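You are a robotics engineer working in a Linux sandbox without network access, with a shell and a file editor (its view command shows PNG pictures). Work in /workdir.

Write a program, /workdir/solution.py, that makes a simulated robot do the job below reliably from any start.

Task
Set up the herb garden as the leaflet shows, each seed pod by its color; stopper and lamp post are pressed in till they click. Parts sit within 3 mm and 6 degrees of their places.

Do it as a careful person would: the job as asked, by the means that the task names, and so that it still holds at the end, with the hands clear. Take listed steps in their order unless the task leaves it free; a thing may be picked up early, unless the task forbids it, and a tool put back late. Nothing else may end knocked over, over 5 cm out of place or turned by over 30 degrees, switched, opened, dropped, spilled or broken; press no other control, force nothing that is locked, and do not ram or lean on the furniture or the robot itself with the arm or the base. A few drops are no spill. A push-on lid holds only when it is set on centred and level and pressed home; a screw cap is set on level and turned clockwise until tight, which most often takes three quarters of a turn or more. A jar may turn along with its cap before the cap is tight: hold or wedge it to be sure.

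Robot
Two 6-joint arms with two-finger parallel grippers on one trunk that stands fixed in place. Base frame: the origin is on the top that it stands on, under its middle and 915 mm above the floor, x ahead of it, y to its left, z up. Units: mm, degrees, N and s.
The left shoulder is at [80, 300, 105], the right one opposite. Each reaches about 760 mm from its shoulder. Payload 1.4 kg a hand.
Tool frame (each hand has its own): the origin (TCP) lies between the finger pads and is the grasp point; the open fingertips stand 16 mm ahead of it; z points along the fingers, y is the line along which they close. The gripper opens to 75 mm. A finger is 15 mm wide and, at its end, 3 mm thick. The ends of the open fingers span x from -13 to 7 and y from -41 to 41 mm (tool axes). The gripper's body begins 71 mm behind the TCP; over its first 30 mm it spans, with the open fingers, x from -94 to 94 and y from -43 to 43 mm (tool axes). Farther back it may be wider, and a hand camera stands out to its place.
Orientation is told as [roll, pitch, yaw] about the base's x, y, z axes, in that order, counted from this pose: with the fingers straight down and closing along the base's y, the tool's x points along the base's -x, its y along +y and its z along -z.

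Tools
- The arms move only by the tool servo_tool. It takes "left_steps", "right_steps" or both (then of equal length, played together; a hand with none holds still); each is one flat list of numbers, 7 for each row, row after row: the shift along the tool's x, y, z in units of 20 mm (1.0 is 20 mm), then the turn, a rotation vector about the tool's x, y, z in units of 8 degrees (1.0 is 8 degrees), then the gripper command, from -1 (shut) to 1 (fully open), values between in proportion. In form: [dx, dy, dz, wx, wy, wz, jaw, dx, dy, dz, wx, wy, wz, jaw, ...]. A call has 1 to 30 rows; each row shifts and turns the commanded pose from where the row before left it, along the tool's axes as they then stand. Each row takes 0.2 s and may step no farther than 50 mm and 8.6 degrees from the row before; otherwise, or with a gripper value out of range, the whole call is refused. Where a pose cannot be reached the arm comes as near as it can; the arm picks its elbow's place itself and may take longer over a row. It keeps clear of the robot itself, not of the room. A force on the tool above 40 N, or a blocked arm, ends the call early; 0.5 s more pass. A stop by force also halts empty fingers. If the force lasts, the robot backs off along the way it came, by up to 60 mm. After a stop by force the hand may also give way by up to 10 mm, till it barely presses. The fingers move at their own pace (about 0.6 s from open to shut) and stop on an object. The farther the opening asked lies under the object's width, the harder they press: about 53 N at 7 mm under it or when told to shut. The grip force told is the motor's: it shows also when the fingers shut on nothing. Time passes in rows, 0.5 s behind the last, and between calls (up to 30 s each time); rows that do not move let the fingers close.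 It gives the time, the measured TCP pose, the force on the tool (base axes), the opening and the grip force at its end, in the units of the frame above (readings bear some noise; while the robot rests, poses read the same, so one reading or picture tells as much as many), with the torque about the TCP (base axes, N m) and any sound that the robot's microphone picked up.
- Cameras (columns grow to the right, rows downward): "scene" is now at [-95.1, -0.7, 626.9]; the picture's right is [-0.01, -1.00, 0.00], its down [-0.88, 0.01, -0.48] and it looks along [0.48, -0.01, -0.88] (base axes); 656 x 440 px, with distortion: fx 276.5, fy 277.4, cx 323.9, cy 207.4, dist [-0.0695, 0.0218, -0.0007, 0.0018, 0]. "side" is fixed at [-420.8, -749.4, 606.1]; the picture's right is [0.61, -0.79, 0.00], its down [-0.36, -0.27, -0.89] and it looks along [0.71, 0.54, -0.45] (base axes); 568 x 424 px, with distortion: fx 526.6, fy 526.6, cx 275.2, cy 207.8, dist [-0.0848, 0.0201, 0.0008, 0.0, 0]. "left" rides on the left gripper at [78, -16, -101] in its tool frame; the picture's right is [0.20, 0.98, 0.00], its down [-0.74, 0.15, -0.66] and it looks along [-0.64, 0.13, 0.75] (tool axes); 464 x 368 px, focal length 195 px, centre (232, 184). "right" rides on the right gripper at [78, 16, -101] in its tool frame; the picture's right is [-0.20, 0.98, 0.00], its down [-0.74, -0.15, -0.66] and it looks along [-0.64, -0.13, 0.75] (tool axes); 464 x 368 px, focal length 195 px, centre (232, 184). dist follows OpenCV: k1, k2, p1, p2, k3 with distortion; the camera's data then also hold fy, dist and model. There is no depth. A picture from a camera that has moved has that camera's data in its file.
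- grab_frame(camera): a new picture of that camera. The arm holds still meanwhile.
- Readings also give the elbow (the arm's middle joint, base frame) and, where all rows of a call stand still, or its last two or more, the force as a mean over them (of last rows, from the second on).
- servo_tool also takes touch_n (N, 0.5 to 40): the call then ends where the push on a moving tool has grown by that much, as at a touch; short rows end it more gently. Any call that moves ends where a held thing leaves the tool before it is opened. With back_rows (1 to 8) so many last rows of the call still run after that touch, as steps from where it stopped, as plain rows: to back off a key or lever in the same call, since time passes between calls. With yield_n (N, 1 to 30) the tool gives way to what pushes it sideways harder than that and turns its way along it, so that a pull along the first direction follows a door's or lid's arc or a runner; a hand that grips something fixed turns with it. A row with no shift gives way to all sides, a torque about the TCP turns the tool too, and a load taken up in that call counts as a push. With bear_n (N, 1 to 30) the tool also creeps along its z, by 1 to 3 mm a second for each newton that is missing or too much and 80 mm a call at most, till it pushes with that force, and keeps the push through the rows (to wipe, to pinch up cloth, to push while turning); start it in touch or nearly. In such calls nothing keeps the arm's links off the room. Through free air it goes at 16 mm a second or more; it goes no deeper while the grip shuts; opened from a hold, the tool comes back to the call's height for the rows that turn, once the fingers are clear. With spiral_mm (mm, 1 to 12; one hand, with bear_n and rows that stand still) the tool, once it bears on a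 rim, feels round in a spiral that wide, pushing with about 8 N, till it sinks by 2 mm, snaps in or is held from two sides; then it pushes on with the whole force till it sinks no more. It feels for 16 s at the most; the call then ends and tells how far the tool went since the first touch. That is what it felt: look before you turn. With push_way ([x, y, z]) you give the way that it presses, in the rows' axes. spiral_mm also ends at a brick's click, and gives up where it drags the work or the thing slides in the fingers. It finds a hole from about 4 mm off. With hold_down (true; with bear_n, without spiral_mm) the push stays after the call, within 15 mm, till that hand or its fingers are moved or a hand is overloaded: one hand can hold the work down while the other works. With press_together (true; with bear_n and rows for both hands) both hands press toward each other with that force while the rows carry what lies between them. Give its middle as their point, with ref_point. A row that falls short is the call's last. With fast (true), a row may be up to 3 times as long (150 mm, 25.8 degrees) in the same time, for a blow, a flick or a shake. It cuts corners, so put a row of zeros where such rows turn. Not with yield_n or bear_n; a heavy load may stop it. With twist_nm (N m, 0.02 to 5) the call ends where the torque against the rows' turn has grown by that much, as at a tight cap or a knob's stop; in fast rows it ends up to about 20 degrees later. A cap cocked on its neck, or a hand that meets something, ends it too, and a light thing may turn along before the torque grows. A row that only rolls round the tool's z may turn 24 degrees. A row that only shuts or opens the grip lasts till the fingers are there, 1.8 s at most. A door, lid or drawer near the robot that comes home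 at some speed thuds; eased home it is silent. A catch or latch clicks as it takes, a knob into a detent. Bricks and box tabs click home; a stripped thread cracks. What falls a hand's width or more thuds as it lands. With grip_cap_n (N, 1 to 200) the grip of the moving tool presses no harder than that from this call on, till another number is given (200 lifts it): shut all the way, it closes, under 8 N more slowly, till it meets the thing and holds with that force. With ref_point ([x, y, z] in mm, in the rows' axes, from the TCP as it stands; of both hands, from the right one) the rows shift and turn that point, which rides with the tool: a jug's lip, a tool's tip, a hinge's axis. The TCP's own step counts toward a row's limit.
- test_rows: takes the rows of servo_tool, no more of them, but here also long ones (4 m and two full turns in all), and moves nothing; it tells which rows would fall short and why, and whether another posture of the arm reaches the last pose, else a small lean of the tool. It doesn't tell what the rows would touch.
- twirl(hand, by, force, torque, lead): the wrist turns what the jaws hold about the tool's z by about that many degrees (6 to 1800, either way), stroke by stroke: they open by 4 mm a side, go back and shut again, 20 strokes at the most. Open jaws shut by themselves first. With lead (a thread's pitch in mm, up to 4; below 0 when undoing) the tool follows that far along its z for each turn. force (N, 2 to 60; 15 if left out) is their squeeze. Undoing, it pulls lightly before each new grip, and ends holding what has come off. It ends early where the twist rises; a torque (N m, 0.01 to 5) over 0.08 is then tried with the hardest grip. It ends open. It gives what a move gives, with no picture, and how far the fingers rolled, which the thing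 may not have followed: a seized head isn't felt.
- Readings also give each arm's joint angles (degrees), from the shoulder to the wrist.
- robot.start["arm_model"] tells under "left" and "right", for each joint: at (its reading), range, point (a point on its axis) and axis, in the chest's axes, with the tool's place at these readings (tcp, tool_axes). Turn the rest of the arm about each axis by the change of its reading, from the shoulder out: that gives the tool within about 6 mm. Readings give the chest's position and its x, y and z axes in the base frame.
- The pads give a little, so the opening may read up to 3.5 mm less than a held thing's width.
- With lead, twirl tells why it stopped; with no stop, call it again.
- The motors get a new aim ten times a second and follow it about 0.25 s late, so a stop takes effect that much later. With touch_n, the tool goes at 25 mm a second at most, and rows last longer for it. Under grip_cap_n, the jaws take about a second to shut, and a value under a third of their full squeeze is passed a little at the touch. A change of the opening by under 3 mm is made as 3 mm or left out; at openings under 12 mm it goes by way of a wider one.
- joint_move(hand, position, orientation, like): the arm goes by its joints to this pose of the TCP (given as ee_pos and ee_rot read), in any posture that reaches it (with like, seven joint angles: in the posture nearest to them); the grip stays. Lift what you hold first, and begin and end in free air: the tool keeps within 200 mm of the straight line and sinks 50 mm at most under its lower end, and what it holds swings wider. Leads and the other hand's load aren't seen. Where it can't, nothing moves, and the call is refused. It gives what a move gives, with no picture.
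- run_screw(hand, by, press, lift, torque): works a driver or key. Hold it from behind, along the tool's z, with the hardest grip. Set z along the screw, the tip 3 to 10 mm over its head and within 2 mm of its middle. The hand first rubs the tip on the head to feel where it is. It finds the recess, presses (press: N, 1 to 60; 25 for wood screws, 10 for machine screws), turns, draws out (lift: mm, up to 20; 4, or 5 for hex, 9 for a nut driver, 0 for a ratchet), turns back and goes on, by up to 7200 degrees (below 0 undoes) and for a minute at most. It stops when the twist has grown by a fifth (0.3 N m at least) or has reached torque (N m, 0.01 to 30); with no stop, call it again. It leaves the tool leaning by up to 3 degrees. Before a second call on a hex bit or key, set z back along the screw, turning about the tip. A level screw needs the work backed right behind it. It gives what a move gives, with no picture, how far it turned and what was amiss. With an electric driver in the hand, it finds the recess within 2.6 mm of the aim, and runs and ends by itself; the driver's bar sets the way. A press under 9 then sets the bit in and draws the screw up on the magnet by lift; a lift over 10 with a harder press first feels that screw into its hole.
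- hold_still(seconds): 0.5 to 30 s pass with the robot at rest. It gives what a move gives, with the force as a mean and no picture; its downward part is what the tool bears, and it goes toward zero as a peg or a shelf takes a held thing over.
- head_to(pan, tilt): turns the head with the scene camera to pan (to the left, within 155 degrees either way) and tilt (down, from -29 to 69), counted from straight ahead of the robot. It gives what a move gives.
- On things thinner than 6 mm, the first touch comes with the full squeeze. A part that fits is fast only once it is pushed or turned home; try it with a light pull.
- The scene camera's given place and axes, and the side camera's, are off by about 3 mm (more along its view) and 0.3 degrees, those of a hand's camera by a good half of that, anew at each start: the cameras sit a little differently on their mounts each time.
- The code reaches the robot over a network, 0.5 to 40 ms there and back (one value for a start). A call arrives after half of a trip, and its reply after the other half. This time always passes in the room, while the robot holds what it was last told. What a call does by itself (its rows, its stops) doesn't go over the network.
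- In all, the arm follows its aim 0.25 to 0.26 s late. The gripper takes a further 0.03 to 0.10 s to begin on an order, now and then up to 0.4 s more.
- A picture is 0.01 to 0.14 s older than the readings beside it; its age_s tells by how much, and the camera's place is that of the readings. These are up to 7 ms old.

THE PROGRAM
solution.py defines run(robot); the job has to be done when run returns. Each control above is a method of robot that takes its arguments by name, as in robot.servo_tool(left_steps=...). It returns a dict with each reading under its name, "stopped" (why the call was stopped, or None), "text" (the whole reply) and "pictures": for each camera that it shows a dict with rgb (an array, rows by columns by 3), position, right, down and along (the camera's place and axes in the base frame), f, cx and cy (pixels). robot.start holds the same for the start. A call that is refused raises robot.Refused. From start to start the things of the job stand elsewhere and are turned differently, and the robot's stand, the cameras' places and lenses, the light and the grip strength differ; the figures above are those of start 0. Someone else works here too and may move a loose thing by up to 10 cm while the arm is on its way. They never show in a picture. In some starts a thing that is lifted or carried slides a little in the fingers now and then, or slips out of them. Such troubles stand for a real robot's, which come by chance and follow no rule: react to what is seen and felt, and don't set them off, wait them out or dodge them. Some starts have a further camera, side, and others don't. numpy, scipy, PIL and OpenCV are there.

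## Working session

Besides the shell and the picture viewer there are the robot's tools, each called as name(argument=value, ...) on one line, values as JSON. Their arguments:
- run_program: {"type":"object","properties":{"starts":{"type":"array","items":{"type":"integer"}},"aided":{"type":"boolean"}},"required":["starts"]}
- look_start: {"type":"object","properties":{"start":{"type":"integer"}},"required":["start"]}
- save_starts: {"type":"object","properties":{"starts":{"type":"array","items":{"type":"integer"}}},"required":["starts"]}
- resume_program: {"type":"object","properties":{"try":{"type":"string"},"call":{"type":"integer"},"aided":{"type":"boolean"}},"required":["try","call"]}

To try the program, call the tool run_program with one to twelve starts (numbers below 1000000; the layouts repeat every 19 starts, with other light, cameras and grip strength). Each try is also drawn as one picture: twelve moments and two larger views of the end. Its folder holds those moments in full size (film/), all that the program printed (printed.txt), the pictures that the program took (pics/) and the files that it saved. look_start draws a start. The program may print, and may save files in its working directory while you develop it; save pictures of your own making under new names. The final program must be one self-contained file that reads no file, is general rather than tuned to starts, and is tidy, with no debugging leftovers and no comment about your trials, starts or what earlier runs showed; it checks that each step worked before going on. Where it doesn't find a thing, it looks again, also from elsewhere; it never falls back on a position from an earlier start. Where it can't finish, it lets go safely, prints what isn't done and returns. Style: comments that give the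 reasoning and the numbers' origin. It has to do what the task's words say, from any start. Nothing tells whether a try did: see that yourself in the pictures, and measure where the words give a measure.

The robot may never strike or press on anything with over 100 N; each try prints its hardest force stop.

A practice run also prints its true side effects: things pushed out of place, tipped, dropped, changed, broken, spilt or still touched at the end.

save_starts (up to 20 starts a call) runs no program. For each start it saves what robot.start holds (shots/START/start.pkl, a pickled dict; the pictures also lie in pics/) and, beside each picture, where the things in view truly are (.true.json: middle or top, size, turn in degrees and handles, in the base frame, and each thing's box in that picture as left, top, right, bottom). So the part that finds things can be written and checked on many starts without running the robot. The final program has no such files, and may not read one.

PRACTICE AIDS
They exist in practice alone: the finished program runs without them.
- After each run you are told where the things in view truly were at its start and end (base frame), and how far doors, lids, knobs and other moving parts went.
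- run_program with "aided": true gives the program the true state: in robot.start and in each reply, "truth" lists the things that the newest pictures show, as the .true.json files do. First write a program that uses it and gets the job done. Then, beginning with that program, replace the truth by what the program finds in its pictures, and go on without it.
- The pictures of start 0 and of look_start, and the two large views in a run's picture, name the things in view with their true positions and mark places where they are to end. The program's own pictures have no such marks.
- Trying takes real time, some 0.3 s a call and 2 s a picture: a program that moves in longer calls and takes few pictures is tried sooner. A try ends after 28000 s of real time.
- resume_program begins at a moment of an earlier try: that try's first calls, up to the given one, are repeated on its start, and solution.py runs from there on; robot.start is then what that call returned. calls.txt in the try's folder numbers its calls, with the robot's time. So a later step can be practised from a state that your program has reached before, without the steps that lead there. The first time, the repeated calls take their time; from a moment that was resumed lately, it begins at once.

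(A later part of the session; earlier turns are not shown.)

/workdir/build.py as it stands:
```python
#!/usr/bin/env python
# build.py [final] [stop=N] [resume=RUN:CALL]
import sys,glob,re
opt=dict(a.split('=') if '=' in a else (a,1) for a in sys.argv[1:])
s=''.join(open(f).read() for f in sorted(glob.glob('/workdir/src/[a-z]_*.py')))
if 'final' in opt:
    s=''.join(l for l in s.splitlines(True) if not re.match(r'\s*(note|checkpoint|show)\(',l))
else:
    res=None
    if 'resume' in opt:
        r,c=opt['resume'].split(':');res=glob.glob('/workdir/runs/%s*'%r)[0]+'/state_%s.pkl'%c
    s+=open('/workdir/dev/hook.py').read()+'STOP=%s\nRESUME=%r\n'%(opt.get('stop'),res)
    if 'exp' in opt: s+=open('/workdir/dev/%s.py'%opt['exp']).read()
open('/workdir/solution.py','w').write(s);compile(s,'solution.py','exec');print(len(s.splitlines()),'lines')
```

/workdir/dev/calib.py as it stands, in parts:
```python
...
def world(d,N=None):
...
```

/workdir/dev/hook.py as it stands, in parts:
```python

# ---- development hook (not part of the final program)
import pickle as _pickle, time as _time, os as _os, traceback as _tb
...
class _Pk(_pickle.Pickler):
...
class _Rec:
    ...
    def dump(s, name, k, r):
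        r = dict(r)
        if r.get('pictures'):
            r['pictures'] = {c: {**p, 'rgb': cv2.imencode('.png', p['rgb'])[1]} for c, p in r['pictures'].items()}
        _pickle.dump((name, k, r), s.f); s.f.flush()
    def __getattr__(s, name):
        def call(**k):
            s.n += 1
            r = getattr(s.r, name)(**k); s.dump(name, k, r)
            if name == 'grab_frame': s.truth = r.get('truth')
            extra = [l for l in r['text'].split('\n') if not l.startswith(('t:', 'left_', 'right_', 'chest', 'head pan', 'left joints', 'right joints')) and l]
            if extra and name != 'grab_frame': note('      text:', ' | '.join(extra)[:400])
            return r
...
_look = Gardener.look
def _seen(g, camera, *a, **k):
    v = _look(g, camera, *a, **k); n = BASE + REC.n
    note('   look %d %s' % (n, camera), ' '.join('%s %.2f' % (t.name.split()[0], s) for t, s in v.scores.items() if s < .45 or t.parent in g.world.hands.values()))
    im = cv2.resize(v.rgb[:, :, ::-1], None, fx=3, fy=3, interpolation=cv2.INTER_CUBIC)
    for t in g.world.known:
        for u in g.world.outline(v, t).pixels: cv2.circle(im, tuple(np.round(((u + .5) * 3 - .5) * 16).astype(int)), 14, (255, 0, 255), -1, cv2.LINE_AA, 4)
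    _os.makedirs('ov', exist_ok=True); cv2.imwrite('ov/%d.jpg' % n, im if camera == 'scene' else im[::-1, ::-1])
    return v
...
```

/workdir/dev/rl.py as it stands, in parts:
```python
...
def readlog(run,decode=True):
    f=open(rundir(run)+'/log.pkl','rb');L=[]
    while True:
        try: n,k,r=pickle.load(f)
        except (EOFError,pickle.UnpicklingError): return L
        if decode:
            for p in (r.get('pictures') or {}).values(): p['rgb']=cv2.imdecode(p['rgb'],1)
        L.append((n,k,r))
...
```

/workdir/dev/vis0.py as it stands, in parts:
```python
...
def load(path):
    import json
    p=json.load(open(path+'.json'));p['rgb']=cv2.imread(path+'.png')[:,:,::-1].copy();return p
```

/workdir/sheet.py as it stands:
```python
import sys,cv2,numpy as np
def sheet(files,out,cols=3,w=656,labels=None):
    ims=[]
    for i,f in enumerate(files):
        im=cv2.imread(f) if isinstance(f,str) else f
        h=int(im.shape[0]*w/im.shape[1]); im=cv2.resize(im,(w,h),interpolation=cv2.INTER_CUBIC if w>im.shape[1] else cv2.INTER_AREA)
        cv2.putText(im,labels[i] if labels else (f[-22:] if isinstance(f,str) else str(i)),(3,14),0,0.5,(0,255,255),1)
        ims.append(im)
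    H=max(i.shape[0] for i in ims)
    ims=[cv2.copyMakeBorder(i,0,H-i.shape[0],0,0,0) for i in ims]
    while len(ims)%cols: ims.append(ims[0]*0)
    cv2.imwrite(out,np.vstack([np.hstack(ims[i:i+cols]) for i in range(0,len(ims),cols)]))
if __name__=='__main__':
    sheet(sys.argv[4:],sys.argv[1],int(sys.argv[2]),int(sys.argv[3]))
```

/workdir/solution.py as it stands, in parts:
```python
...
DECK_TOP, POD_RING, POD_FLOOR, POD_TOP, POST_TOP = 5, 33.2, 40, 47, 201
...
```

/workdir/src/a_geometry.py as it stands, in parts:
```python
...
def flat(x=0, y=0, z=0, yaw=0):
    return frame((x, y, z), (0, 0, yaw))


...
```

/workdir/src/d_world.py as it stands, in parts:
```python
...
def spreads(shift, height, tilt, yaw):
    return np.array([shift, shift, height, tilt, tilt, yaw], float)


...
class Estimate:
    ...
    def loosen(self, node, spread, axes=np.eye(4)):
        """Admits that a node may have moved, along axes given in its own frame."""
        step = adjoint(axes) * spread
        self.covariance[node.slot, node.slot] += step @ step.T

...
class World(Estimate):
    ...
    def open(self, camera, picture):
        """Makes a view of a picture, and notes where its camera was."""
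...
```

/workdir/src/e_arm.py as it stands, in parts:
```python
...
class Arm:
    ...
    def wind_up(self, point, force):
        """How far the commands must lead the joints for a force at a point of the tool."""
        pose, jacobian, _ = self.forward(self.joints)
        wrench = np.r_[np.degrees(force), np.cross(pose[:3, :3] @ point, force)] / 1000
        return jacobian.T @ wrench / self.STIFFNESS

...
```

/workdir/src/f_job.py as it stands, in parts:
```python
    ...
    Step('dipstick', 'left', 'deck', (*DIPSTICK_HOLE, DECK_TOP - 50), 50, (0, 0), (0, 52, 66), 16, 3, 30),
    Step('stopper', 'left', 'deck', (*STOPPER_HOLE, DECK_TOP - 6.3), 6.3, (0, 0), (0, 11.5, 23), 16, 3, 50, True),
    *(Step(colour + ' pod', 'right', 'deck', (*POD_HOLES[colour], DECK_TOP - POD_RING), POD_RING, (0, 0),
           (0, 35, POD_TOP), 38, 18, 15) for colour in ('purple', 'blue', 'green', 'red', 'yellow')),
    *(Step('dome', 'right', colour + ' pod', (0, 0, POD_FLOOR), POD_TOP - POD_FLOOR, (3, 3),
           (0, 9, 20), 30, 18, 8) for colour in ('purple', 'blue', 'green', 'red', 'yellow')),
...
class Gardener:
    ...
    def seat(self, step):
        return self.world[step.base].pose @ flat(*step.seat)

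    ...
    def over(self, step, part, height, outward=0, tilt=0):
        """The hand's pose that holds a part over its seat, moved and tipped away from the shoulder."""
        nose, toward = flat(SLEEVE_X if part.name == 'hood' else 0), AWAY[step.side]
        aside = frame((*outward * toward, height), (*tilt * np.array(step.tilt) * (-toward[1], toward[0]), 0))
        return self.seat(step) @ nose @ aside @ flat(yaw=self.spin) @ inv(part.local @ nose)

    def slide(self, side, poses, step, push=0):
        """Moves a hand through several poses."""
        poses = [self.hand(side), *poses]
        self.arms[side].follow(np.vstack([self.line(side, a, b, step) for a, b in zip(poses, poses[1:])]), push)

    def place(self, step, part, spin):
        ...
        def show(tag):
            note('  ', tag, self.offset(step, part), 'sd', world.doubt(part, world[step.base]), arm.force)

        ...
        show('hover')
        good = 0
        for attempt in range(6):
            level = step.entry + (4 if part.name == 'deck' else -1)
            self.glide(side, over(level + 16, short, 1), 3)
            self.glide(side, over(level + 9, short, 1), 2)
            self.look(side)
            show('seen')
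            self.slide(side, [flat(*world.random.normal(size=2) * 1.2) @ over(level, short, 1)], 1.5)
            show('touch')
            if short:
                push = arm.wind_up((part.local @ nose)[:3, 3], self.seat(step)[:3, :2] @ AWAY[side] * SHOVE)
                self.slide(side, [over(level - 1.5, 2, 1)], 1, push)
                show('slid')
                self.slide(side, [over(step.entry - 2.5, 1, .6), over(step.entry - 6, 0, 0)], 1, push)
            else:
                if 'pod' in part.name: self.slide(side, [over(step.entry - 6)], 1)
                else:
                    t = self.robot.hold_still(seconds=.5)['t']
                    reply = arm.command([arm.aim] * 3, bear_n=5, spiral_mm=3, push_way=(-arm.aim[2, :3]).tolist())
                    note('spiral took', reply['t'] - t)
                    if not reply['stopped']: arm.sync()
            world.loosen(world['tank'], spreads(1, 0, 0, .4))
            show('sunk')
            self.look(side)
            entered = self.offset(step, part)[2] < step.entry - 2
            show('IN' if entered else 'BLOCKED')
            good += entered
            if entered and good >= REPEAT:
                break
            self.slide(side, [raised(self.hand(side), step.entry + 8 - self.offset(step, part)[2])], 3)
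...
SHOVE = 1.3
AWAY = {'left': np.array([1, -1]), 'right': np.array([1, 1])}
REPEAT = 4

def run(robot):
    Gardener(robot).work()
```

View /workdir/start0/pics/000_scene.png

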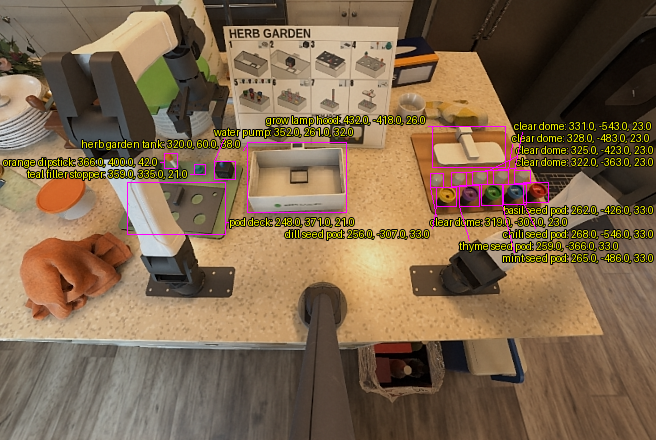

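```bash
cd /workdir && ls runs runs/018_start0 runs/018_start0/ov && cat dev/o.sh dev/crop.py && tail -50 runs/018_start0/out.txt | cut -c1-250
```

```text
runs:
002_start1
003_start0
004_start0
005_start0
006_start0
008_start1
008_start40004
008_start900009
009_start1
009_start40004
009_start60006
009_start900009
010_start0
011_start0
012_start0
013_start0
014_start0
015_start0
016_start0
017_start0
018_start0

runs/018_start0:
calls.txt
film
film.png
log.pkl
out.txt
ov
pics
printed.txt
solution.py
state_152.pkl
state_98.pkl

runs/018_start0/ov:
100.jpg
102.jpg
107.jpg
109.jpg
111.jpg
114.jpg
119.jpg
123.jpg
128.jpg
132.jpg
137.jpg
141.jpg
146.jpg
148.jpg
152.jpg
154.jpg
156.jpg
160.jpg
#!/bin/bash
# o.sh RUN [extra grep -v pattern]
grep -v "spot\|glide\|travel${2:+\\|$2}" /workdir/runs/$1*/out.txt | sed 's/sd \[[^]]*\]//; s/  */ /g' | cut -c1-150
import sys,cv2,glob
sys.path[:0]=['/workdir']
from sheet import sheet
# crop.py RUN cols width x0,y0,x1,y1(in 0..1) calls...
d=glob.glob('/workdir/runs/'+sys.argv[1]+'*')[0];b=[float(v) for v in sys.argv[4].split(',')];ims=[]
for c in sys.argv[5:]:
    im=cv2.imread('%s/ov/%s.jpg'%(d,c));H,W=im.shape[:2];ims.append(im[int(b[1]*H):int(b[3]*H),int(b[0]*W):int(b[2]*W)])
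sheet(ims,'/workdir/v/a.png',int(sys.argv[2]),int(sys.argv[3]),sys.argv[5:])
   sunk [ 3.7  0.2 -0.1  0.7 -3.8  0. ] sd [1.7 1.7 1.2 0.4 0.5 0.5] [-0.2  0.1  0.4]
   look 128 left deck 0.32 dome 0.14 dome 0.18 dome 0.08 dome -0.13 dipstick 0.26
   IN [ 3.8  0.4  0.3  0.7 -3.8  0. ] sd [0.6 0.3 0.4 0.2 0.4 0.2] [-0.2  0.1  0.4]
   glide [-0.6 -0.  -1.4  0.   0.  -0. ] [-5.1  5.8 -4.4] 
   glide [ 0.2 -0.1  3.3 -0.   0.4  0. ] [ 5.2 -6.1  3.1] 
   look 132 left dome 0.22 dome 0.32 dome 0.23 dome 0.01 dipstick 0.25
   seen [-0.1 -0.7 54.6  0.1  0.7 -0. ] sd [0.5 0.3 0.4 0.2 0.4 0.2] [ 5.2 -6.1  3.1]
   touch [ 0.2  0.7 46.5 -0.1  0.5  0. ] sd [0.7 0.5 0.6 0.2 0.4 0.3] [ 5.  -6.6  3.2]
      text: the left tool went since the first touch: [-0.1, -0.1, -0.1]
spiral took 20.69999999999999
   sunk [ 3.7 -0.2  0.1 -0.7 -3.2 -0. ] sd [1.7 1.7 1.2 0.4 0.5 0.5] [-0.6  0.2  0.6]
   look 137 left deck 0.36 dome 0.15 dome 0.20 dome 0.13 dome -0.15 dipstick 0.30
   IN [ 3.7 -0.  -0.1 -0.8 -3.3 -0. ] sd [0.5 0.3 0.3 0.2 0.4 0.2] [-0.6  0.2  0.6]
   glide [-0.4  0.4 -0.3 -0.1 -0.3 -0.1] [-5.   6.6 -4.6] 
   glide [ 0.2  0.4  2.  -0.2  0.2 -0. ] [ 5.7 -5.3  3.2] 
   look 141 left dome 0.22 dome 0.32 dome 0.17 dome 0.03 dipstick 0.21
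   seen [-0.5  0.8 55.9  0.2  0.6 -0. ] sd [0.5 0.3 0.3 0.2 0.4 0.2] [ 5.7 -5.3  3.2]
   touch [-0.3  0.1 47.3 -0.   0.2  0. ] sd [0.7 0.6 0.6 0.2 0.4 0.3] [ 5.2 -6.7  3.2]
      text: the left tool went since the first touch: [0.0, 0.1, -0.1]
spiral took 20.80000000000001
   sunk [ 6.5  0.1  0.8  1.  -7.   0.1] sd [1.7 1.8 1.3 0.4 0.5 0.6] [-0.6 -0.2  0.7]
   look 146 left deck 0.36 dome 0.07 dome 0.16 dome 0.06 dome -0.15 dipstick 0.27
   IN [ 6.8  0.7  0.5  1.  -7.1  0.1] sd [0.5 0.3 0.3 0.2 0.4 0.2] [-0.6 -0.2  0.7]
   down [ 1.5  0.3 -0.7 -0.  -0.6 -0. ] sd [1.  0.8 0.8 0.3 0.4 0.3] [-4.3  5.8 -2.2]
   look 148 left deck 0.35 dome 0.14 dome 0.23 dome 0.09 dome -0.14 dipstick 0.30
   seen [ 1.8  0.5 -0.3 -0.1 -0.6 -0. ] sd [0.5 0.3 0.3 0.2 0.4 0.2] [-4.3  5.8 -2.2]
   glide [-1.9 -0.2 -1.9  0.  -0.1  0. ] [-4.7  6.  -3.2] 
   look 152 left deck 0.43 dome 0.20 dome 0.27 dome 0.18 dome -0.13
   released [ 1.2  0.4  0.7  0.3 -1.   0. ] sd [0.9 0.7 1.  0.6 0.9 0.2] [-4.7  6.  -3.2]
## call 152 t 234
== stopper deck
   plan cost 0.2 lean 3 turn 0 spin -45
   travel left [359.5 336.8  86.9] room 18 at 120 [ 0.5 -1.9  2.7  0.5  0.2  0.3] 
   look 154 left post 0.32
   glide [-0.1 -0.2  1.3  0.1 -0.  -0.3] [0.4 1.  2.1] 
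   look 156 left post 0.22
   glide [-0.7 -0.5  0.8  0.2  0.3  0. ] [-0.1 -0.6  2.3] 
   width 23.0
   look 160 left stopper 0.00 post 0.00
   in hand [ 0.3 -0.6 -0.5 -0.2  0.2 -0. ] [1.8 2.5 1.8 0.5 0.5 0.4]
Traceback (most recent call last):
  File "solution.py", line 1364, in run
    BASE = int(RESUME.split('_')[-1][:-4]); g = _Un(open(RESUME, 'rb')).load(); g.work()
                                                                                ~~~~~~^^
  File "solution.py", line 1290, in work
    spin = self.pick(step, part)
  File "solution.py", line 1171, in pick
    raise Trouble('the fingers missed it')
<run_path>.Trouble: the fingers missed it
```

```bash
cd /workdir && python dev/crop.py 018 2 700 0.2,0.2,0.8,0.9 148 154 156 160
```

```text
(no output)
```

View /workdir/v/a.png

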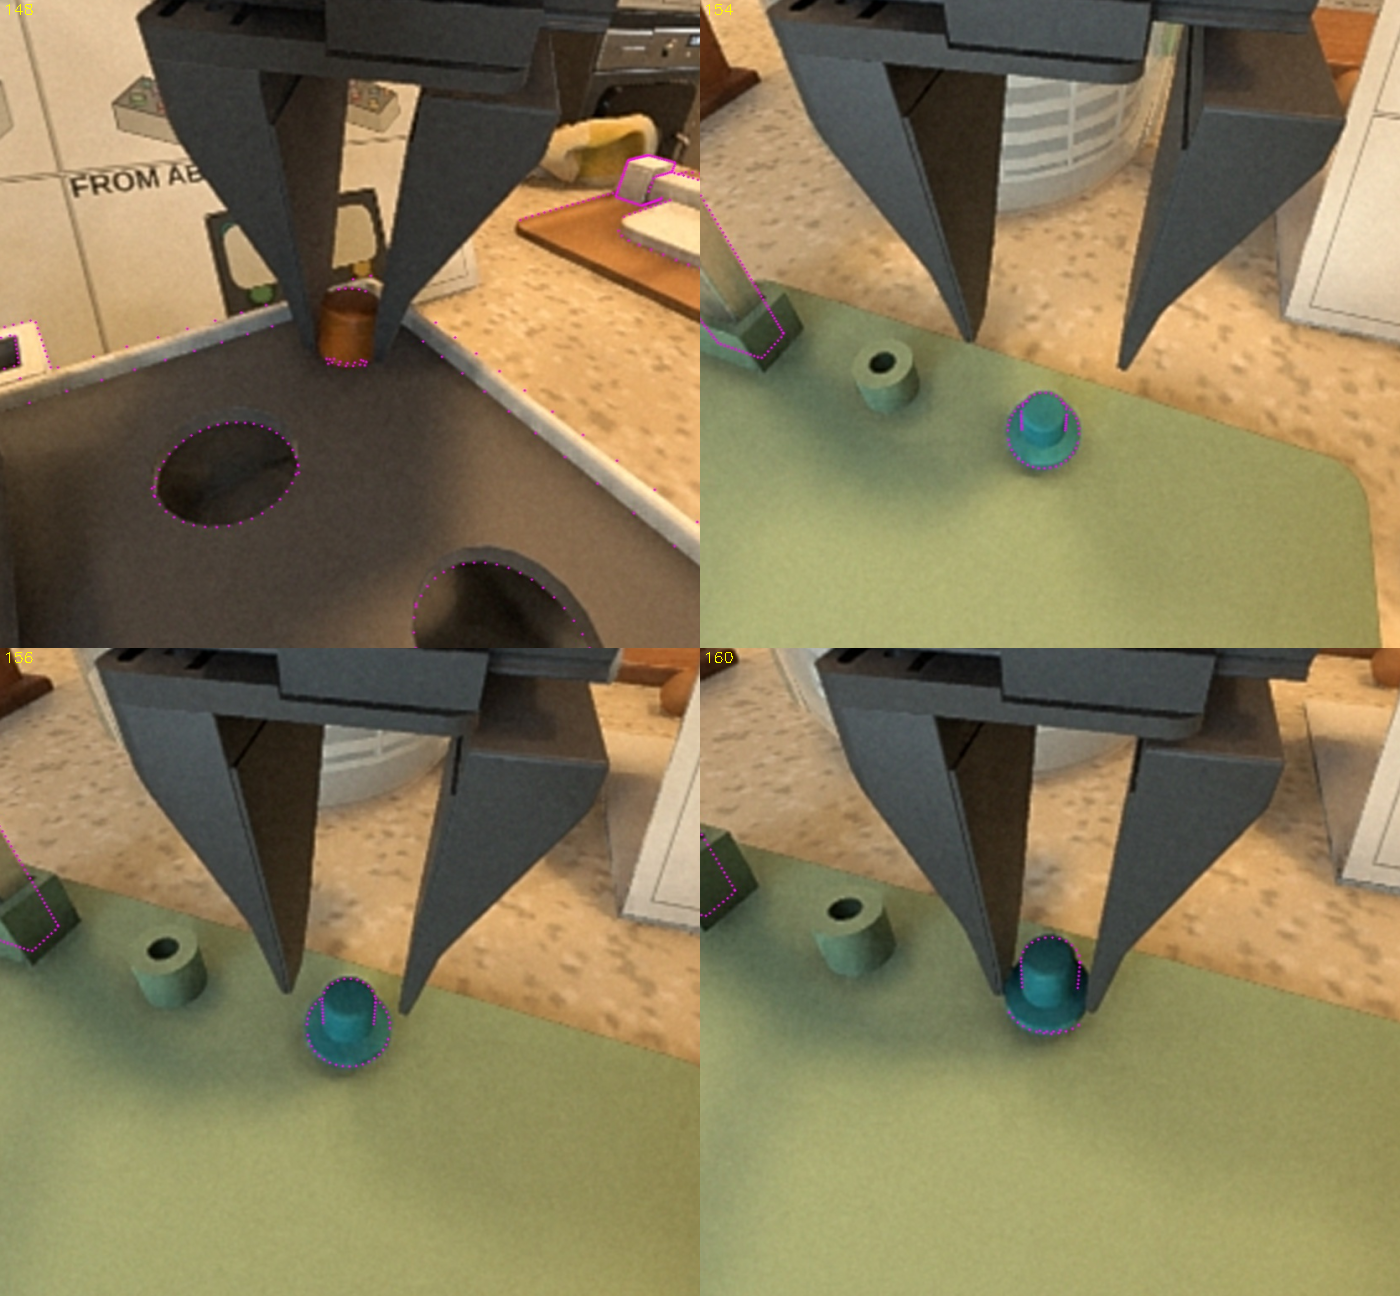

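```bash
cd /workdir && python - <<'E'
import re
s=open('src/f_job.py').read()
s=s.replace("(0, 11.5, 23), 16, 3, 50, True)","(0, 14, 23), 16, 12, 50, True)")
a=s.index("            self.slide(side, [flat(*world.random.normal")
b=s.index("            world.loosen(world['tank'], spreads(1, 0, 0, .4))")
s=s[:a]+'''            if short:
                self.slide(side, [over(level, short, 1)], 1.5)
                show('touch')
                push = arm.wind_up((part.local @ nose)[:3, 3], self.seat(step)[:3, :2] @ AWAY[side] * SHOVE)
                self.slide(side, [over(level - 1.5, 2, 1)], 1, push)
                show('slid')
                self.slide(side, [over(step.entry - 2.5, 1, .6), over(step.entry - 6, 0, 0)], 1, push)
            else:
                self.slide(side, [over(step.entry - 6)], 1.5)
'''+s[b:]
s=s.replace("REPEAT = 4","REPEAT = 1")
open('src/f_job.py','w').write(s)
E
python build.py stop=10 resume=018:152
```

```text
1365 lines
```

resume_program(try="018_start0", call=152, aided=true)

```text
start 0: the program ran to its end; ended at 772 s after 230 calls; force stops 0; side effects: garden dome0 is still touched; picture: runs/019_start0/film.png
truly, at the start (base frame, mm): herb garden tank middle [320.0, 60.0, 38.0], turned -88.0 degrees; water pump middle [352.0, 261.0, 32.0], turned -96.0 degrees; pod deck middle [248.0, 371.0, 21.0], turned -96.0 degrees; basil seed pod middle [262.0, -426.0, 33.0], turned -87.0 degrees; clear dome middle [319.0, -303.0, 23.0], turned -87.0 degrees; chili seed pod middle [268.0, -546.0, 33.0], turned -87.0 degrees; clear dome middle [322.0, -363.0, 23.0], turned -87.0 degrees; dill seed pod middle [256.0, -307.0, 33.0], turned -87.0 degrees; clear dome middle [325.0, -423.0, 23.0], turned -87.0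 degrees; thyme seed pod middle [259.0, -366.0, 33.0], turned -87.0 degrees; clear dome middle [328.0, -483.0, 23.0], turned -87.0 degrees; mint seed pod middle [265.0, -486.0, 33.0], turned -87.0 degrees; clear dome middle [331.0, -543.0, 23.0], turned -87.0 degrees; orange dipstick middle [366.0, 400.0, 42.0], turned -96.0 degrees; grow lamp hood middle [432.0, -418.0, 26.0], turned -87.0 degrees; teal filler stopper middle [359.0, 335.0, 21.0], turned -96.0 degrees
truly, at the end (base frame, mm): herb garden tank middle [321.0, 60.0, 38.0], turned -88.0 degrees; water pump middle [339.0, 61.0, 31.0], turned -89.0 degrees; pod deck middle [309.0, 59.0, 78.0], turned -88.0 degrees; basil seed pod middle [276.0, 128.0, 61.0], turned -88.0 degrees; clear dome middle [342.0, 112.0, 108.0], turned -28.0 degrees; chili seed pod middle [279.0, 57.0, 61.0], turned -88.0 degrees; clear dome middle [322.0, -363.0, 23.0], turned -87.0 degrees; dill seed pod middle [281.0, -12.0, 61.0], turned -88.0 degrees; clear dome middle [325.0, -423.0, 23.0], turned -87.0 degrees; thyme seed pod middle [333.0, 105.0, 61.0], turned -86.0 degrees; clear dome middle [328.0, -483.0, 23.0], turned -87.0 degrees; mint seed pod middle [336.0, 15.0, 61.0], turned -88.0 degrees; clear dome middle [331.0, -543.0, 23.0], turned -87.0 degrees; orange dipstick middle [356.0, -28.0, 54.0], turned -147.0 degrees; grow lamp hood middle [432.0, -418.0, 26.0], turned -87.0 degrees; teal filler stopper middle [350.0, 148.0, 76.0], turned -127.0 degrees
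BASE = int(RESUME.split('_')[-1][:-4]); g = _Un(open(RESUME, 'rb')).load(); g.work()
                                                                                ~~~~~~^^
  File "solution.py", line 1286, in work
    self.place(step, part, spin)
    ~~~~~~~~~~^^^^^^^^^^^^^^^^^^
  File "solution.py", line 1238, in place
    raise Trouble('it does not go in')
<run_path>.Trouble: it does not go in

calls 230 real 612 cpu 32
```

```bash
cd /workdir && dev/o.sh 019 | sed 's/dome [-0-9.]* *//g' | cut -c1-120
```

```text
## call 152 t 0
== stopper deck
 plan cost 0.1 lean 12 turn 0 spin -30
 look 154 left post 0.37
 look 156 left post 0.27
 width 13.3
 look 160 left post 0.22
 in hand [-0.7 -1.9 -0.4 0.3 -0.1 0.1] [1.7 1.4 1.6 0.4 0.4 0.4]
 look 162 left post 0.26 stopper 0.88
 look 164 left stopper 0.95
 hover [-3.1 0.2 33.3 0.1 -0.1 0. ] [-4.5 3.1 -3.1]
 look 167 left hood 0.43 stopper 1.09
 seen [-1. -0.2 15.5 0.2 -0.1 0. ] [0.1 0.1 2.4]
 sunk [ 1.8 0.3 0.6 -0. -0.3 -0. ] [-0.1 -0.8 2. ]
 look 169 left stopper 1.10
 IN [ 1.5 0.2 1. 0. -0.3 0. ] [-0.1 -0.8 2. ]
 down [ 1.7 0.2 -1.3 0. -0.4 0. ] [ 2.4 -1.7 3.5]
 look 171 left stopper 0.94
 seen [ 1.7 0.4 -1.2 0.1 -0.3 0. ] [ 2.4 -1.7 3.5]
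 pressed [ 1.7 0.5 -1.9 0.1 -0.4 0. ] [ 2.6 -2. 8.2]
 pressed [ 1.7 0.5 -2.7 0.1 -0.5 0. ] [ 2. -1.4 15.2]
 text: heard: snap
 pressed [ 1.2 1.2 -4.4 0.3 -0.6 0. ] [ 1.7 -1.1 19.5]
 pressed [-0.7 1.2 -6.8 0.3 -0.3 0. ] [ 0.9 -0.7 25. ]
 pressed [ -1.3 1.5 -10.2 0.4 -0.2 0. ] [ 2.1 -1.4 29.9]
 look 177 left 
 seen [ 1.9 0.8 -2.4 0.1 -1.5 0. ] [ 2.1 -1.4 29.9]
 look 181 left 
 released [ 1.5 0.5 -1.2 1.2 -3.3 0. ] [ 0. -0.1 -2.9]
## call 181 t 59
== purple pod deck
 plan cost 2.5 lean 23 turn 30 spin 0
 look 186 right tank 0.38 deck 0.33 dipstick 0.42 stopper 0.30
 look 188 right tank 0.33 deck 0.40 dipstick 0.43 stopper 0.43
 width 37.4
 look 192 right tank 0.36 
 in hand [-0.8 0.3 -0.6 0.5 -0.1 0.4] [1.9 1.5 1.5 0.3 0.3 0.2]
 look 194 right tank 0.40 deck 0.32 stopper 0.32 purple 0.74
 look 197 right tank 0.00 deck 0.00 dipstick 0.00 stopper 0.00 post 0.00 purple 0.59
 hover [-1.8 -1.3 49.1 -1.5 0.9 0. ] [5.7 8.2 3.1]
 look 200 right tank 0.00 deck 0.00 dipstick 0.00 stopper 0.00 post 0.00 purple 0.55
 seen [-2.1 -2.5 34.4 -0.8 0.5 0. ] [5.6 8.6 3.1]
 sunk [-1.3 -2.1 23. -0.5 0.3 0. ] [5. 8.1 2.4]
 look 202 right tank 0.00 deck 0.00 dipstick 0.00 stopper 0.00 purple 0.65 post 0.20
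 IN [-4.2 0.7 25.3 0.4 0.8 -0. ] [5. 8.1 2.4]
 down [-0.8 1.2 14.6 0.2 0.3 -0. ] [3.2 5.4 2. ]
 down [-0.4 1.8 9. 0.3 0.2 -0. ] [3.8 6.9 3.5]
 down [-0.2 2.2 8.7 0.8 -0.1 0. ] [4. 6.6 5.1]
 look 206 right tank 0.00 deck 0.00 dipstick 0.00 purple 0.66 post 0.24
 seen [-1.3 0.8 8.5 0.7 0.2 -0. ] [4. 6.6 5.1]
 look 210 right tank 0.00 deck 0.00 dipstick 0.00 stopper 0.00 post 0.18
 released [-1.9 1.7 7.8 1.9 0.1 -0. ] [-5. -8. -3.6]
## call 210 t 145
== blue pod deck
 plan cost 1.9 lean 18 turn 15 spin 0
 look 213 right 
 look 215 right 
 width 37.4
 look 221 right 
 in hand [-0. 0.4 -0.1 0.4 0. 0.3] [1.7 1.4 1.5 0.3 0.3 0.2]
 look 223 right blue 0.88
 look 226 right blue 0.54
 hover [ 0.9 -2.7 51.4 -2.1 0.5 0. ] [5.2 5.5 2.9]
 look 229 right tank 0.42 blue 0.50
 seen [-0.5 -0.6 42.3 -0.2 -0.1 -0. ] [4.6 5.4 2.4]
 sunk [-0.3 0.6 28.3 0.1 0.2 -0. ] [4. 5.4 2.4]
 look 231 right tank 0.44 blue 0.54
 IN [-0.9 0.5 28.2 0. 0.1 -0. ] [4. 5.4 2.4]
 down [ 0.7 -0.5 19.8 -0.1 -0.2 -0. ] [4.5 5.6 1.9]
 down [ 0.2 -1.2 10.7 -0.3 -0. -0. ] [3.2 3.4 1.9]
 down [ 1. -0. 1.8 -0. -0.2 -0. ] [2.8 3.4 2.3]
 down [ 1.5 0.6 0.5 0.1 -0.4 0. ] [2.1 2.4 1.6]
 look 236 right tank 0.28 blue 0.54
 seen [ 1.1 0.5 1. -0. -0.4 -0. ] [2.1 2.4 1.6]
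 look 240 right 
 released [ 0.7 1. -0.3 0.7 -0.2 0. ] [-2. -2.5 -3. ]
## call 240 t 217
== green pod deck
 plan cost 3.3 lean 23 turn 30 spin 0
 look 242 right tank 0.32 deck 0.33 purple 0.25
 look 244 right tank 0.42
 width 37.4
 look 248 right tank 0.37 dipstick 0.45
 in hand [ 0.1 0.3 -0.8 0.3 0.2 0.2] [1.7 1.4 1.4 0.3 0.3 0.2]
 look 250 right tank 0.45 deck 0.41 purple 0.26 green 0.81
 look 253 right deck 0.27 post 0.32 green 0.57
 hover [-3.4 -1.1 51.4 -1.6 0.2 0. ] [4.2 8.4 3.2]
 look 256 right deck 0.27 post 0.33 green 0.59
 seen [-0.8 -0.3 38.4 -0.3 0. 0. ] [4.3 8.3 3.1]
 sunk [-0.5 -0.3 26.7 -0.1 0. 0. ] [3.1 8.4 2.6]
 look 258 right tank 0.41 deck 0.28 green 0.61 post 0.35
 IN [-0.8 -1.1 26.1 -0.2 -0.1 -0. ] [3.1 8.4 2.6]
 down [-1.1 0.3 17.1 0.2 -0.1 0. ] [3. 8.4 2.6]
 down [-0.9 -0.6 5.3 -0.2 0.1 0. ] [-0.1 1.6 1.7]
 down [-0.2 -0.3 1.4 0.2 -0.1 0. ] [2.8 7.3 2.7]
 look 262 right tank 0.38 deck 0.28 post 0.37 green 0.64
 seen [-0.5 -0.4 1.2 0.2 0.1 -0. ] [2.8 7.3 2.7]
 look 266 right tank 0.42 deck 0.29 post 0.34
 released [-1.3 0.5 0.2 0.5 0.3 -0. ] [-3. -6.7 -3.6]
## call 266 t 287
== red pod deck
 plan cost 2.6 lean 18 turn 15 spin 0
 look 269 right 
 look 271 right 
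 width 37.4
 look 275 right 
 in hand [0.1 0.1 0.2 0.1 0.6 0.3] [1.7 1.4 1.5 0.3 0.3 0.2]
 look 277 right red 0.78
 look 280 right red 0.61
 hover [-3.3 -0.4 57.1 -0.8 0.2 0. ] [3.7 6.6 3.1]
 look 283 right purple 0.44 red 0.59
 seen [-1.9 -0.2 41.5 -0. -0.1 -0. ] [3.7 6.7 2.6]
 sunk [-0.7 0.5 25.6 -0.1 0.1 0. ] [2.1 5.2 2.2]
 look 285 right red 0.59
 IN [-0.3 -0.1 26.2 -0.1 -0.1 -0. ] [2.1 5.2 2.2]
 down [ 1. 0.5 17.8 0.1 -0.2 0. ] [3.5 6.6 1.8]
 down [ 0.3 0.4 10.8 0.1 -0.1 0. ] [1.8 3.3 2. ]
 down [-0.3 -0.5 0.3 -0. 0. 0. ] [2.4 5.2 2.1]
 down [-0.5 -0.7 -0.4 -0.1 0. 0. ] [1.1 2.2 4.5]
 look 290 right red 0.68
 seen [-0.6 -1. -0.2 -0.2 -0.2 -0. ] [1.1 2.2 4.5]
 look 294 right 
 released [-0.1 -0.1 0.4 0.3 -1.2 0. ] [-2.6 -5.3 -3.1]
## call 294 t 363
== yellow pod deck
 plan cost 0.7 lean 18 turn 30 spin 0
 look 296 right tank 0.31 deck 0.36 dipstick 0.39
 look 298 right tank 0.40 deck 0.34 dipstick 0.30 red 0.40 purple 0.38
 width 37.4
 look 302 right tank 0.37 deck 0.37 dipstick 0.41 purple 0.28
 in hand [ 1. 0.6 -0. -0.1 0.3 0.4] [1.6 1.4 1.4 0.3 0.3 0.2]
 look 304 right tank 0.29 deck 0.35 stopper 0.41 purple 0.41 yellow 0.66
 look 306 right post 0.42 yellow 0.57
 hover [ 0.7 1.5 60.9 -0.2 -0.8 -0. ] [-2.5 -5.4 -2.9]
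 look 309 right post 0.38 yellow 0.58
 seen [ 0.1 0.2 40.8 0. 0. -0. ] [0.4 1. 2.2]
 sunk [ 0.8 1. 26.8 0.1 -0.1 0. ] [1.9 2.6 1.8]
 look 311 right yellow 0.51 post 0.29
 IN [ 0.7 0.7 26.6 -0. 0. 0. ] [1.9 2.6 1.8]
 down [ 0.6 0.7 19. -0.1 0.1 0. ] [3.3 5. 1.4]
 down [ 0.3 0.5 10.6 0. -0. 0. ] [3.4 4.7 1.4]
 down [ 0.1 -0.3 1.5 -0. 0. 0. ] [0.3 0.9 1.8]
 down [ 0.2 0.3 -0.1 0.1 -0. 0. ] [0.2 0.4 3.7]
 look 316 right tank 0.45 post 0.17 yellow 0.55
 seen [-0.1 -0.5 0.3 -0. -0. -0. ] [0.2 0.4 3.7]
 look 320 right post 0.39
 released [ 0.1 -0.3 0.7 0.1 -0.4 0. ] [ 0.9 0.9 -1.6]
## call 320 t 426
== purple pod
 plan cost 1.0 lean 23 turn 0 spin 60
 look 322 right 
 look 324 right 
 width 29.2
 look 330 right 
 in hand [-2.2 0.3 0.5 0. 0. 0.1] [1.7 1.3 1.4 0.4 0.4 0.2]
 look 332 right 
 look 334 right tank 0.41 deck 0.17 stopper 0.12 post 0.03 
 hover [-0.2 3.4 35.9 1.3 3.9 -0. ] [-4.4 -6.7 -3.6]
 look 337 right tank 0.42 deck 0.12 stopper 0.14 post 0.00 purple 0.41 
 seen [-5.5 1.6 7.9 1. 5.1 -0. ] [5.8 8.6 3.1]
 touch [-4.5 1.6 5.3 1.3 4.5 -0.1] [5.1 8.3 3.5]
 slid [11.9 -2.7 12.2 0.6 1.8 -0. ] [-5.1 -6.3 -3.1]
 sunk [13.4 -3.7 6.8 -0.5 -2.9 -0. ] [5.1 7. 3.1]
 look 341 right tank 0.42 deck 0.11 stopper -0.00 purple 0.42 post 0.18
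 BLOCKED [11.9 -3.3 6.1 -0.4 -2.7 -0. ] [5.1 7. 3.1]
 look 345 right tank 0.41 deck 0.11 stopper 0.02 post 0.11 purple 0.38 
 seen [-3.7 2. 13.7 1.6 4.6 -0.1] [5.3 8. 3. ]
 touch [-4.6 2. 5.1 1.4 4.3 -0.1] [5.7 8.1 2.9]
 slid [11.9 -4.3 9.7 0.6 1.8 -0. ] [-5.5 -7.3 -2.9]
 sunk [13.9 -5.1 7. -0.7 -2.9 -0. ] [5.9 6.6 2.8]
 look 349 right tank 0.42 deck 0.11 stopper 0.01 purple 0.43 post 0.24
 BLOCKED [12.7 -5.1 6.2 -0.8 -2.8 -0. ] [5.9 6.6 2.8]
 look 353 right tank 0.44 deck 0.12 stopper -0.03 post -0.25 purple 0.35 
 seen [-4. 0.3 17.1 1.1 4.2 -0. ] [0.4 0.6 2.2]
 touch [-3. 0.5 5.9 1.1 3.9 -0. ] [5.5 6.9 3. ]
 slid [11.1 -2.7 9.5 0.6 2.1 -0. ] [-6. -7.6 -2.9]
 sunk [13.8 -5.6 7.6 -0.8 -2.7 -0. ] [5.5 6.7 2.7]
 look 357 right tank 0.42 deck 0.12 stopper 0.01 purple 0.43 post 0.13
 BLOCKED [12.6 -4.3 5.9 -0.8 -2.6 -0. ] [5.5 6.7 2.7]
 look 361 right deck 0.10 stopper 0.00 purple 0.40 
 seen [-3.6 1.3 12.3 1.1 4.8 -0. ] [6. 7.5 3.3]
 touch [-4.2 1. 5.3 1. 4.1 -0. ] [5.6 7.9 2.8]
 slid [10. -4.1 12. 0.8 1.9 -0. ] [-5.6 -6.6 -2.8]
 sunk [14.6 -6.2 6.5 -0.4 -3.2 -0. ] [5.7 6.6 2.6]
 look 365 right tank 0.42 deck 0.12 stopper 0.11 purple 0.43 post 0.18
 BLOCKED [13. -6. 6.6 -0.3 -3.2 -0. ] [5.7 6.6 2.6]
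 look 369 right tank 0.40 deck 0.11 stopper -0.03 post -0.07 purple 0.35 
 seen [-3.3 0.1 15.6 1.3 4.3 -0. ] [5.6 6.9 2.8]
 touch [-3.5 -0.1 4.9 1.3 4.3 -0. ] [6.2 7.4 3.1]
 slid [11.9 -2.7 10.3 0.7 2.1 -0. ] [-4.6 -6.1 -2.2]
 sunk [14.2 -5.4 6.3 -0.6 -2.7 -0. ] [5.3 6.9 2.9]
 look 373 right tank 0.42 deck 0.14 stopper 0.03 purple 0.45 post 0.19
 BLOCKED [13.1 -4.8 6.1 -0.7 -2.7 -0. ] [5.3 6.9 2.9]
 look 377 right tank 0.40 deck 0.12 stopper -0.02 post -0.11 purple 0.39 
 seen [-3.5 0.5 12.9 1.3 4.5 -0. ] [5.7 8.1 3.2]
 touch [-4.5 -0. 5.5 1.2 4.3 -0. ] [5.5 7.2 2.8]
 slid [12.9 -2.6 11.5 0.6 1.6 -0. ] [-4.1 -5.5 -2. ]
 sunk [12.8 -5.6 6.4 -0.7 -2.9 -0. ] [5.7 7. 2.6]
 look 381 right tank 0.43 deck 0.15 stopper 0.04 purple 0.41 post 0.21
 BLOCKED [11.7 -4.8 6.3 -0.8 -2.9 -0. ] [5.7 7. 2.6]
Traceback (most recent call last):
 File "solution.py", line 1359, in run
 BASE = int(RESUME.split('_')[-1][:-4]); g = _Un(open(RESUME, 'rb')).load(); g.work()
 ~~~~~~^^
 File "solution.py", line 1286, in work
 self.place(step, part, spin)
 ~~~~~~~~~~^^^^^^^^^^^^^^^^^^
 File "solution.py", line 1238, in place
 raise Trouble('it does not go in')
<run_path>.Trouble: it does not go in
```

```bash
cd /workdir && python dev/crop.py 019 2 760 0,0,1,1 197 206 337 341
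```

```text
(no output)
```

View /workdir/v/a.png

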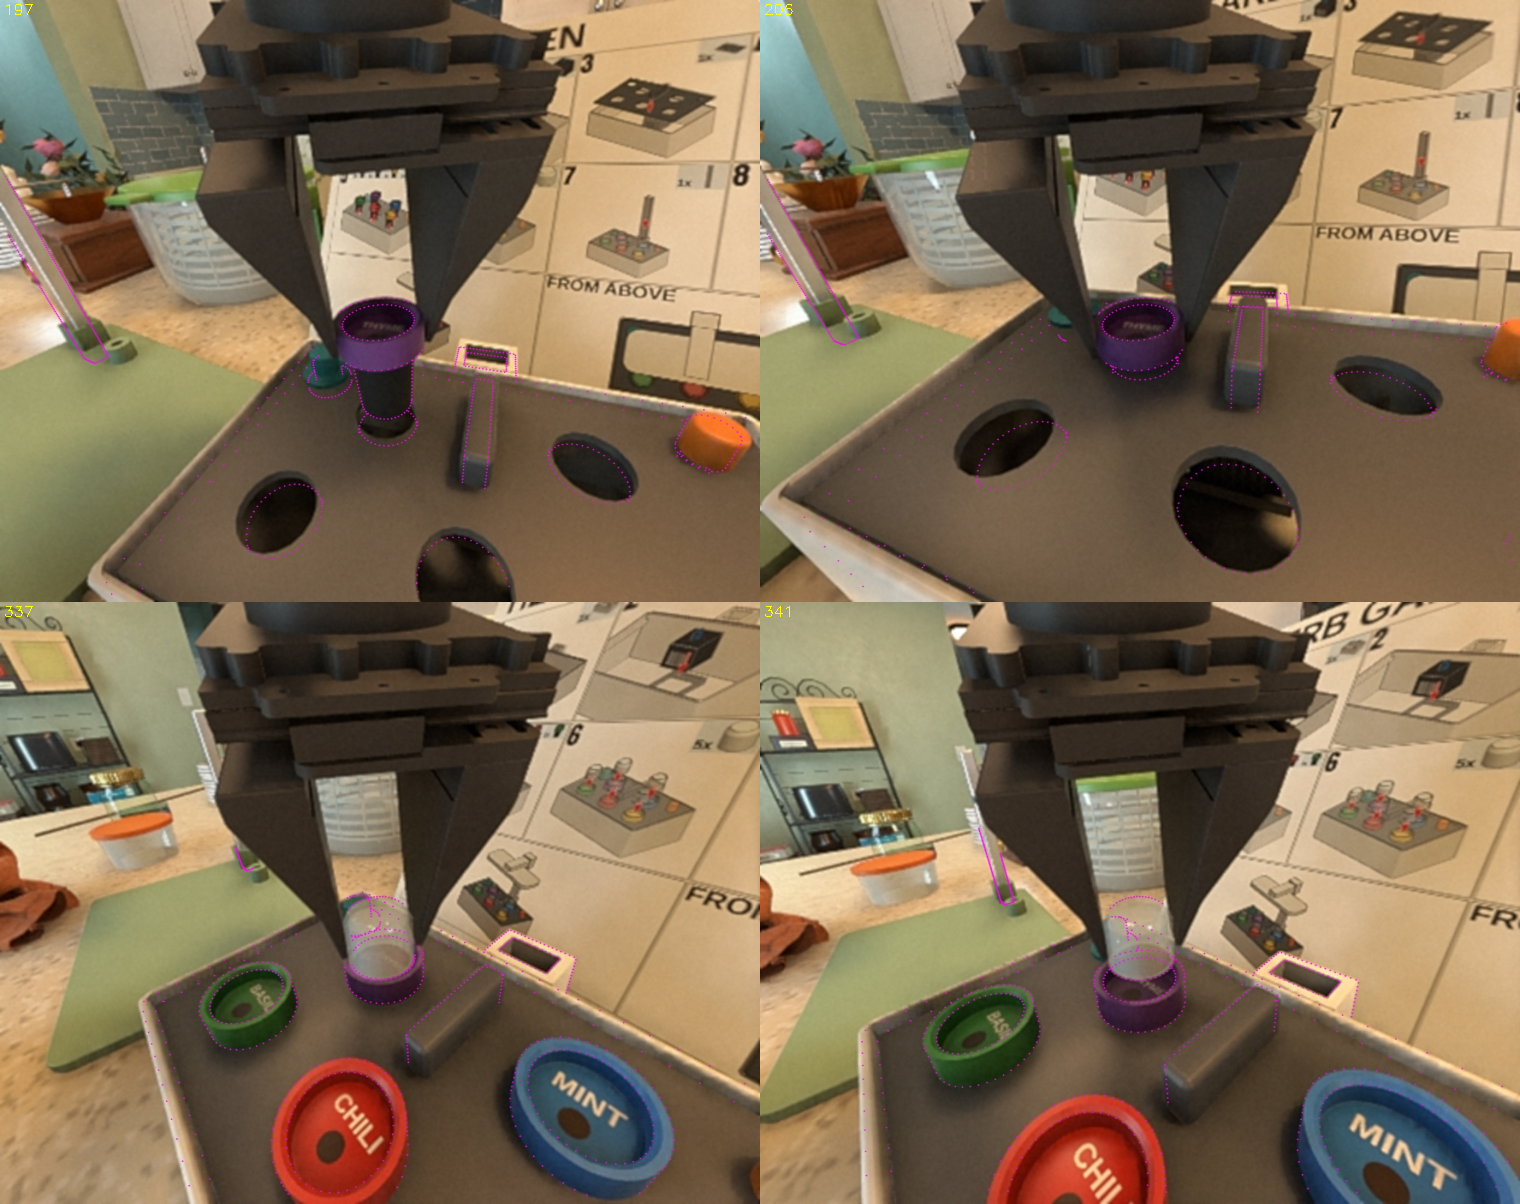

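```bash
cd /workdir && python - <<'E'
s=open('dev/hook.py').read()
s=s.replace('''    v = _look(g, camera, *a, **k); n = BASE + REC.n
''','''    n = BASE + REC.n + 1; _os.makedirs('lk', exist_ok=True)
    with open('lk/%d.pkl' % n, 'wb') as f: _Pk(f).dump(g)
    v = _look(g, camera, *a, **k)
    with open('lk/%d.pkl' % n, 'ab') as f: _pickle.dump((camera, REC.last['pictures'][camera], REC.truth), f)
''')
s=s.replace("s.dump(name, k, r)\n            if name","s.dump(name, k, r); s.last = r\n            if name")
open('dev/hook.py','w').write(s)
s=open('src/f_job.py').read()
s=s.replace("POD_TOP - POD_FLOOR, (3, 3),","POD_TOP - POD_FLOOR, (0, 0),")
open('src/f_job.py','w').write(s)
E
cat > dev/replay.py <<'E'
# replay.py RUN : re-run a run's own solution on its log with today's hook, to dump lk/*.pkl
import sys,glob,pickle,cv2,os,re
d=glob.glob('/workdir/runs/'+sys.argv[1]+'*')[0]
src=open(d+'/solution.py').read()
src=src[:src.index('# ---- development hook')]+open('/workdir/dev/hook.py').read()+src[src.rindex('STOP='):]
log=[];f=open(d+'/log.pkl','rb')
while 1:
    try: n,k,r=pickle.load(f)
    except EOFError: break
    for p in (r.get('pictures') or {}).values(): p['rgb']=cv2.imdecode(p['rgb'],1)
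    log.append((n,r))
class R:
    Refused=KeyError; start=log.pop(0)[1]
    def __getattr__(s,name):
        def call(**k):
            n,r=log.pop(0); assert n==name,(n,name); return r
        return call
os.makedirs(d+'/re',exist_ok=True); os.chdir(d+'/re')
import types; m=types.ModuleType('<run_path>'); sys.modules['<run_path>']=m; exec(compile(src,'s','exec'),m.__dict__); m.run(R())
os.system('mv lk ..')
E
python dev/replay.py 019 | tail -2; ls runs/019_start0/lk | wc -l; python build.py resume=019:320
```

```text
calls 230 real 32 cpu 51
72
1368 lines
```

resume_program(try="019_start0", call=320, aided=true)

```text
start 0: the program ran to its end; ended at 1004 s after 188 calls; force stops 0; side effects: garden post is still touched; picture: runs/020_start0/film.png
truly, at the start (base frame, mm): herb garden tank middle [320.0, 60.0, 38.0], turned -88.0 degrees; water pump middle [352.0, 261.0, 32.0], turned -96.0 degrees; pod deck middle [248.0, 371.0, 21.0], turned -96.0 degrees; basil seed pod middle [262.0, -426.0, 33.0], turned -87.0 degrees; clear dome middle [319.0, -303.0, 23.0], turned -87.0 degrees; chili seed pod middle [268.0, -546.0, 33.0], turned -87.0 degrees; clear dome middle [322.0, -363.0, 23.0], turned -87.0 degrees; dill seed pod middle [256.0, -307.0, 33.0], turned -87.0 degrees; clear dome middle [325.0, -423.0, 23.0], turned -87.0 degrees; thyme seed pod middle [259.0, -366.0, 33.0], turned -87.0 degrees; clear dome middle [328.0, -483.0, 23.0], turned -87.0 degrees; mint seed pod middle [265.0, -486.0, 33.0], turned -87.0 degrees; clear dome middle [331.0, -543.0, 23.0], turned -87.0 degrees; orange dipstick middle [366.0, 400.0, 42.0], turned -96.0 degrees; grow lamp hood middle [432.0, -418.0, 26.0], turned -87.0 degrees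; teal filler stopper middle [359.0, 335.0, 21.0], turned -96.0 degrees
truly, at the end (base frame, mm): herb garden tank middle [321.0, 60.0, 38.0], turned -88.0 degrees; water pump middle [339.0, 61.0, 31.0], turned -89.0 degrees; pod deck middle [308.0, 59.0, 78.0], turned -88.0 degrees; basil seed pod middle [275.0, 128.0, 61.0], turned -87.0 degrees; clear dome middle [333.0, 105.0, 90.0], turned -28.0 degrees; chili seed pod middle [278.0, 57.0, 61.0], turned -84.0 degrees; clear dome middle [335.0, 15.0, 90.0], turned -28.0 degrees; dill seed pod middle [281.0, -12.0, 61.0], turned -87.0 degrees; clear dome middle [276.0, 128.0, 90.0], turned 2.0 degrees; thyme seed pod middle [333.0, 105.0, 61.0], turned -89.0 degrees; clear dome middle [277.0, 57.0, 90.0], turned 2.0 degrees; mint seed pod middle [336.0, 15.0, 61.0], turned -89.0 degrees; clear dome middle [280.0, -12.0, 90.0], turned 17.0 degrees; orange dipstick middle [356.0, -28.0, 54.0], turned -148.0 degrees; grow lamp hood middle [432.0, -418.0, 26.0], turned -87.0 degrees; teal filler stopper middle [349.0, 148.0, 76.0], turned -127.0 degrees
BASE = int(RESUME.split('_')[-1][:-4]); g = _Un(open(RESUME, 'rb')).load(); g.work()
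                                                                                ~~~~~~^^
  File "solution.py", line 1286, in work
    self.place(step, part, spin)
    ~~~~~~~~~~^^^^^^^^^^^^^^^^^^
  File "solution.py", line 1238, in place
    raise Trouble('it does not go in')
<run_path>.Trouble: it does not go in

calls 188 real 513 cpu 28
```

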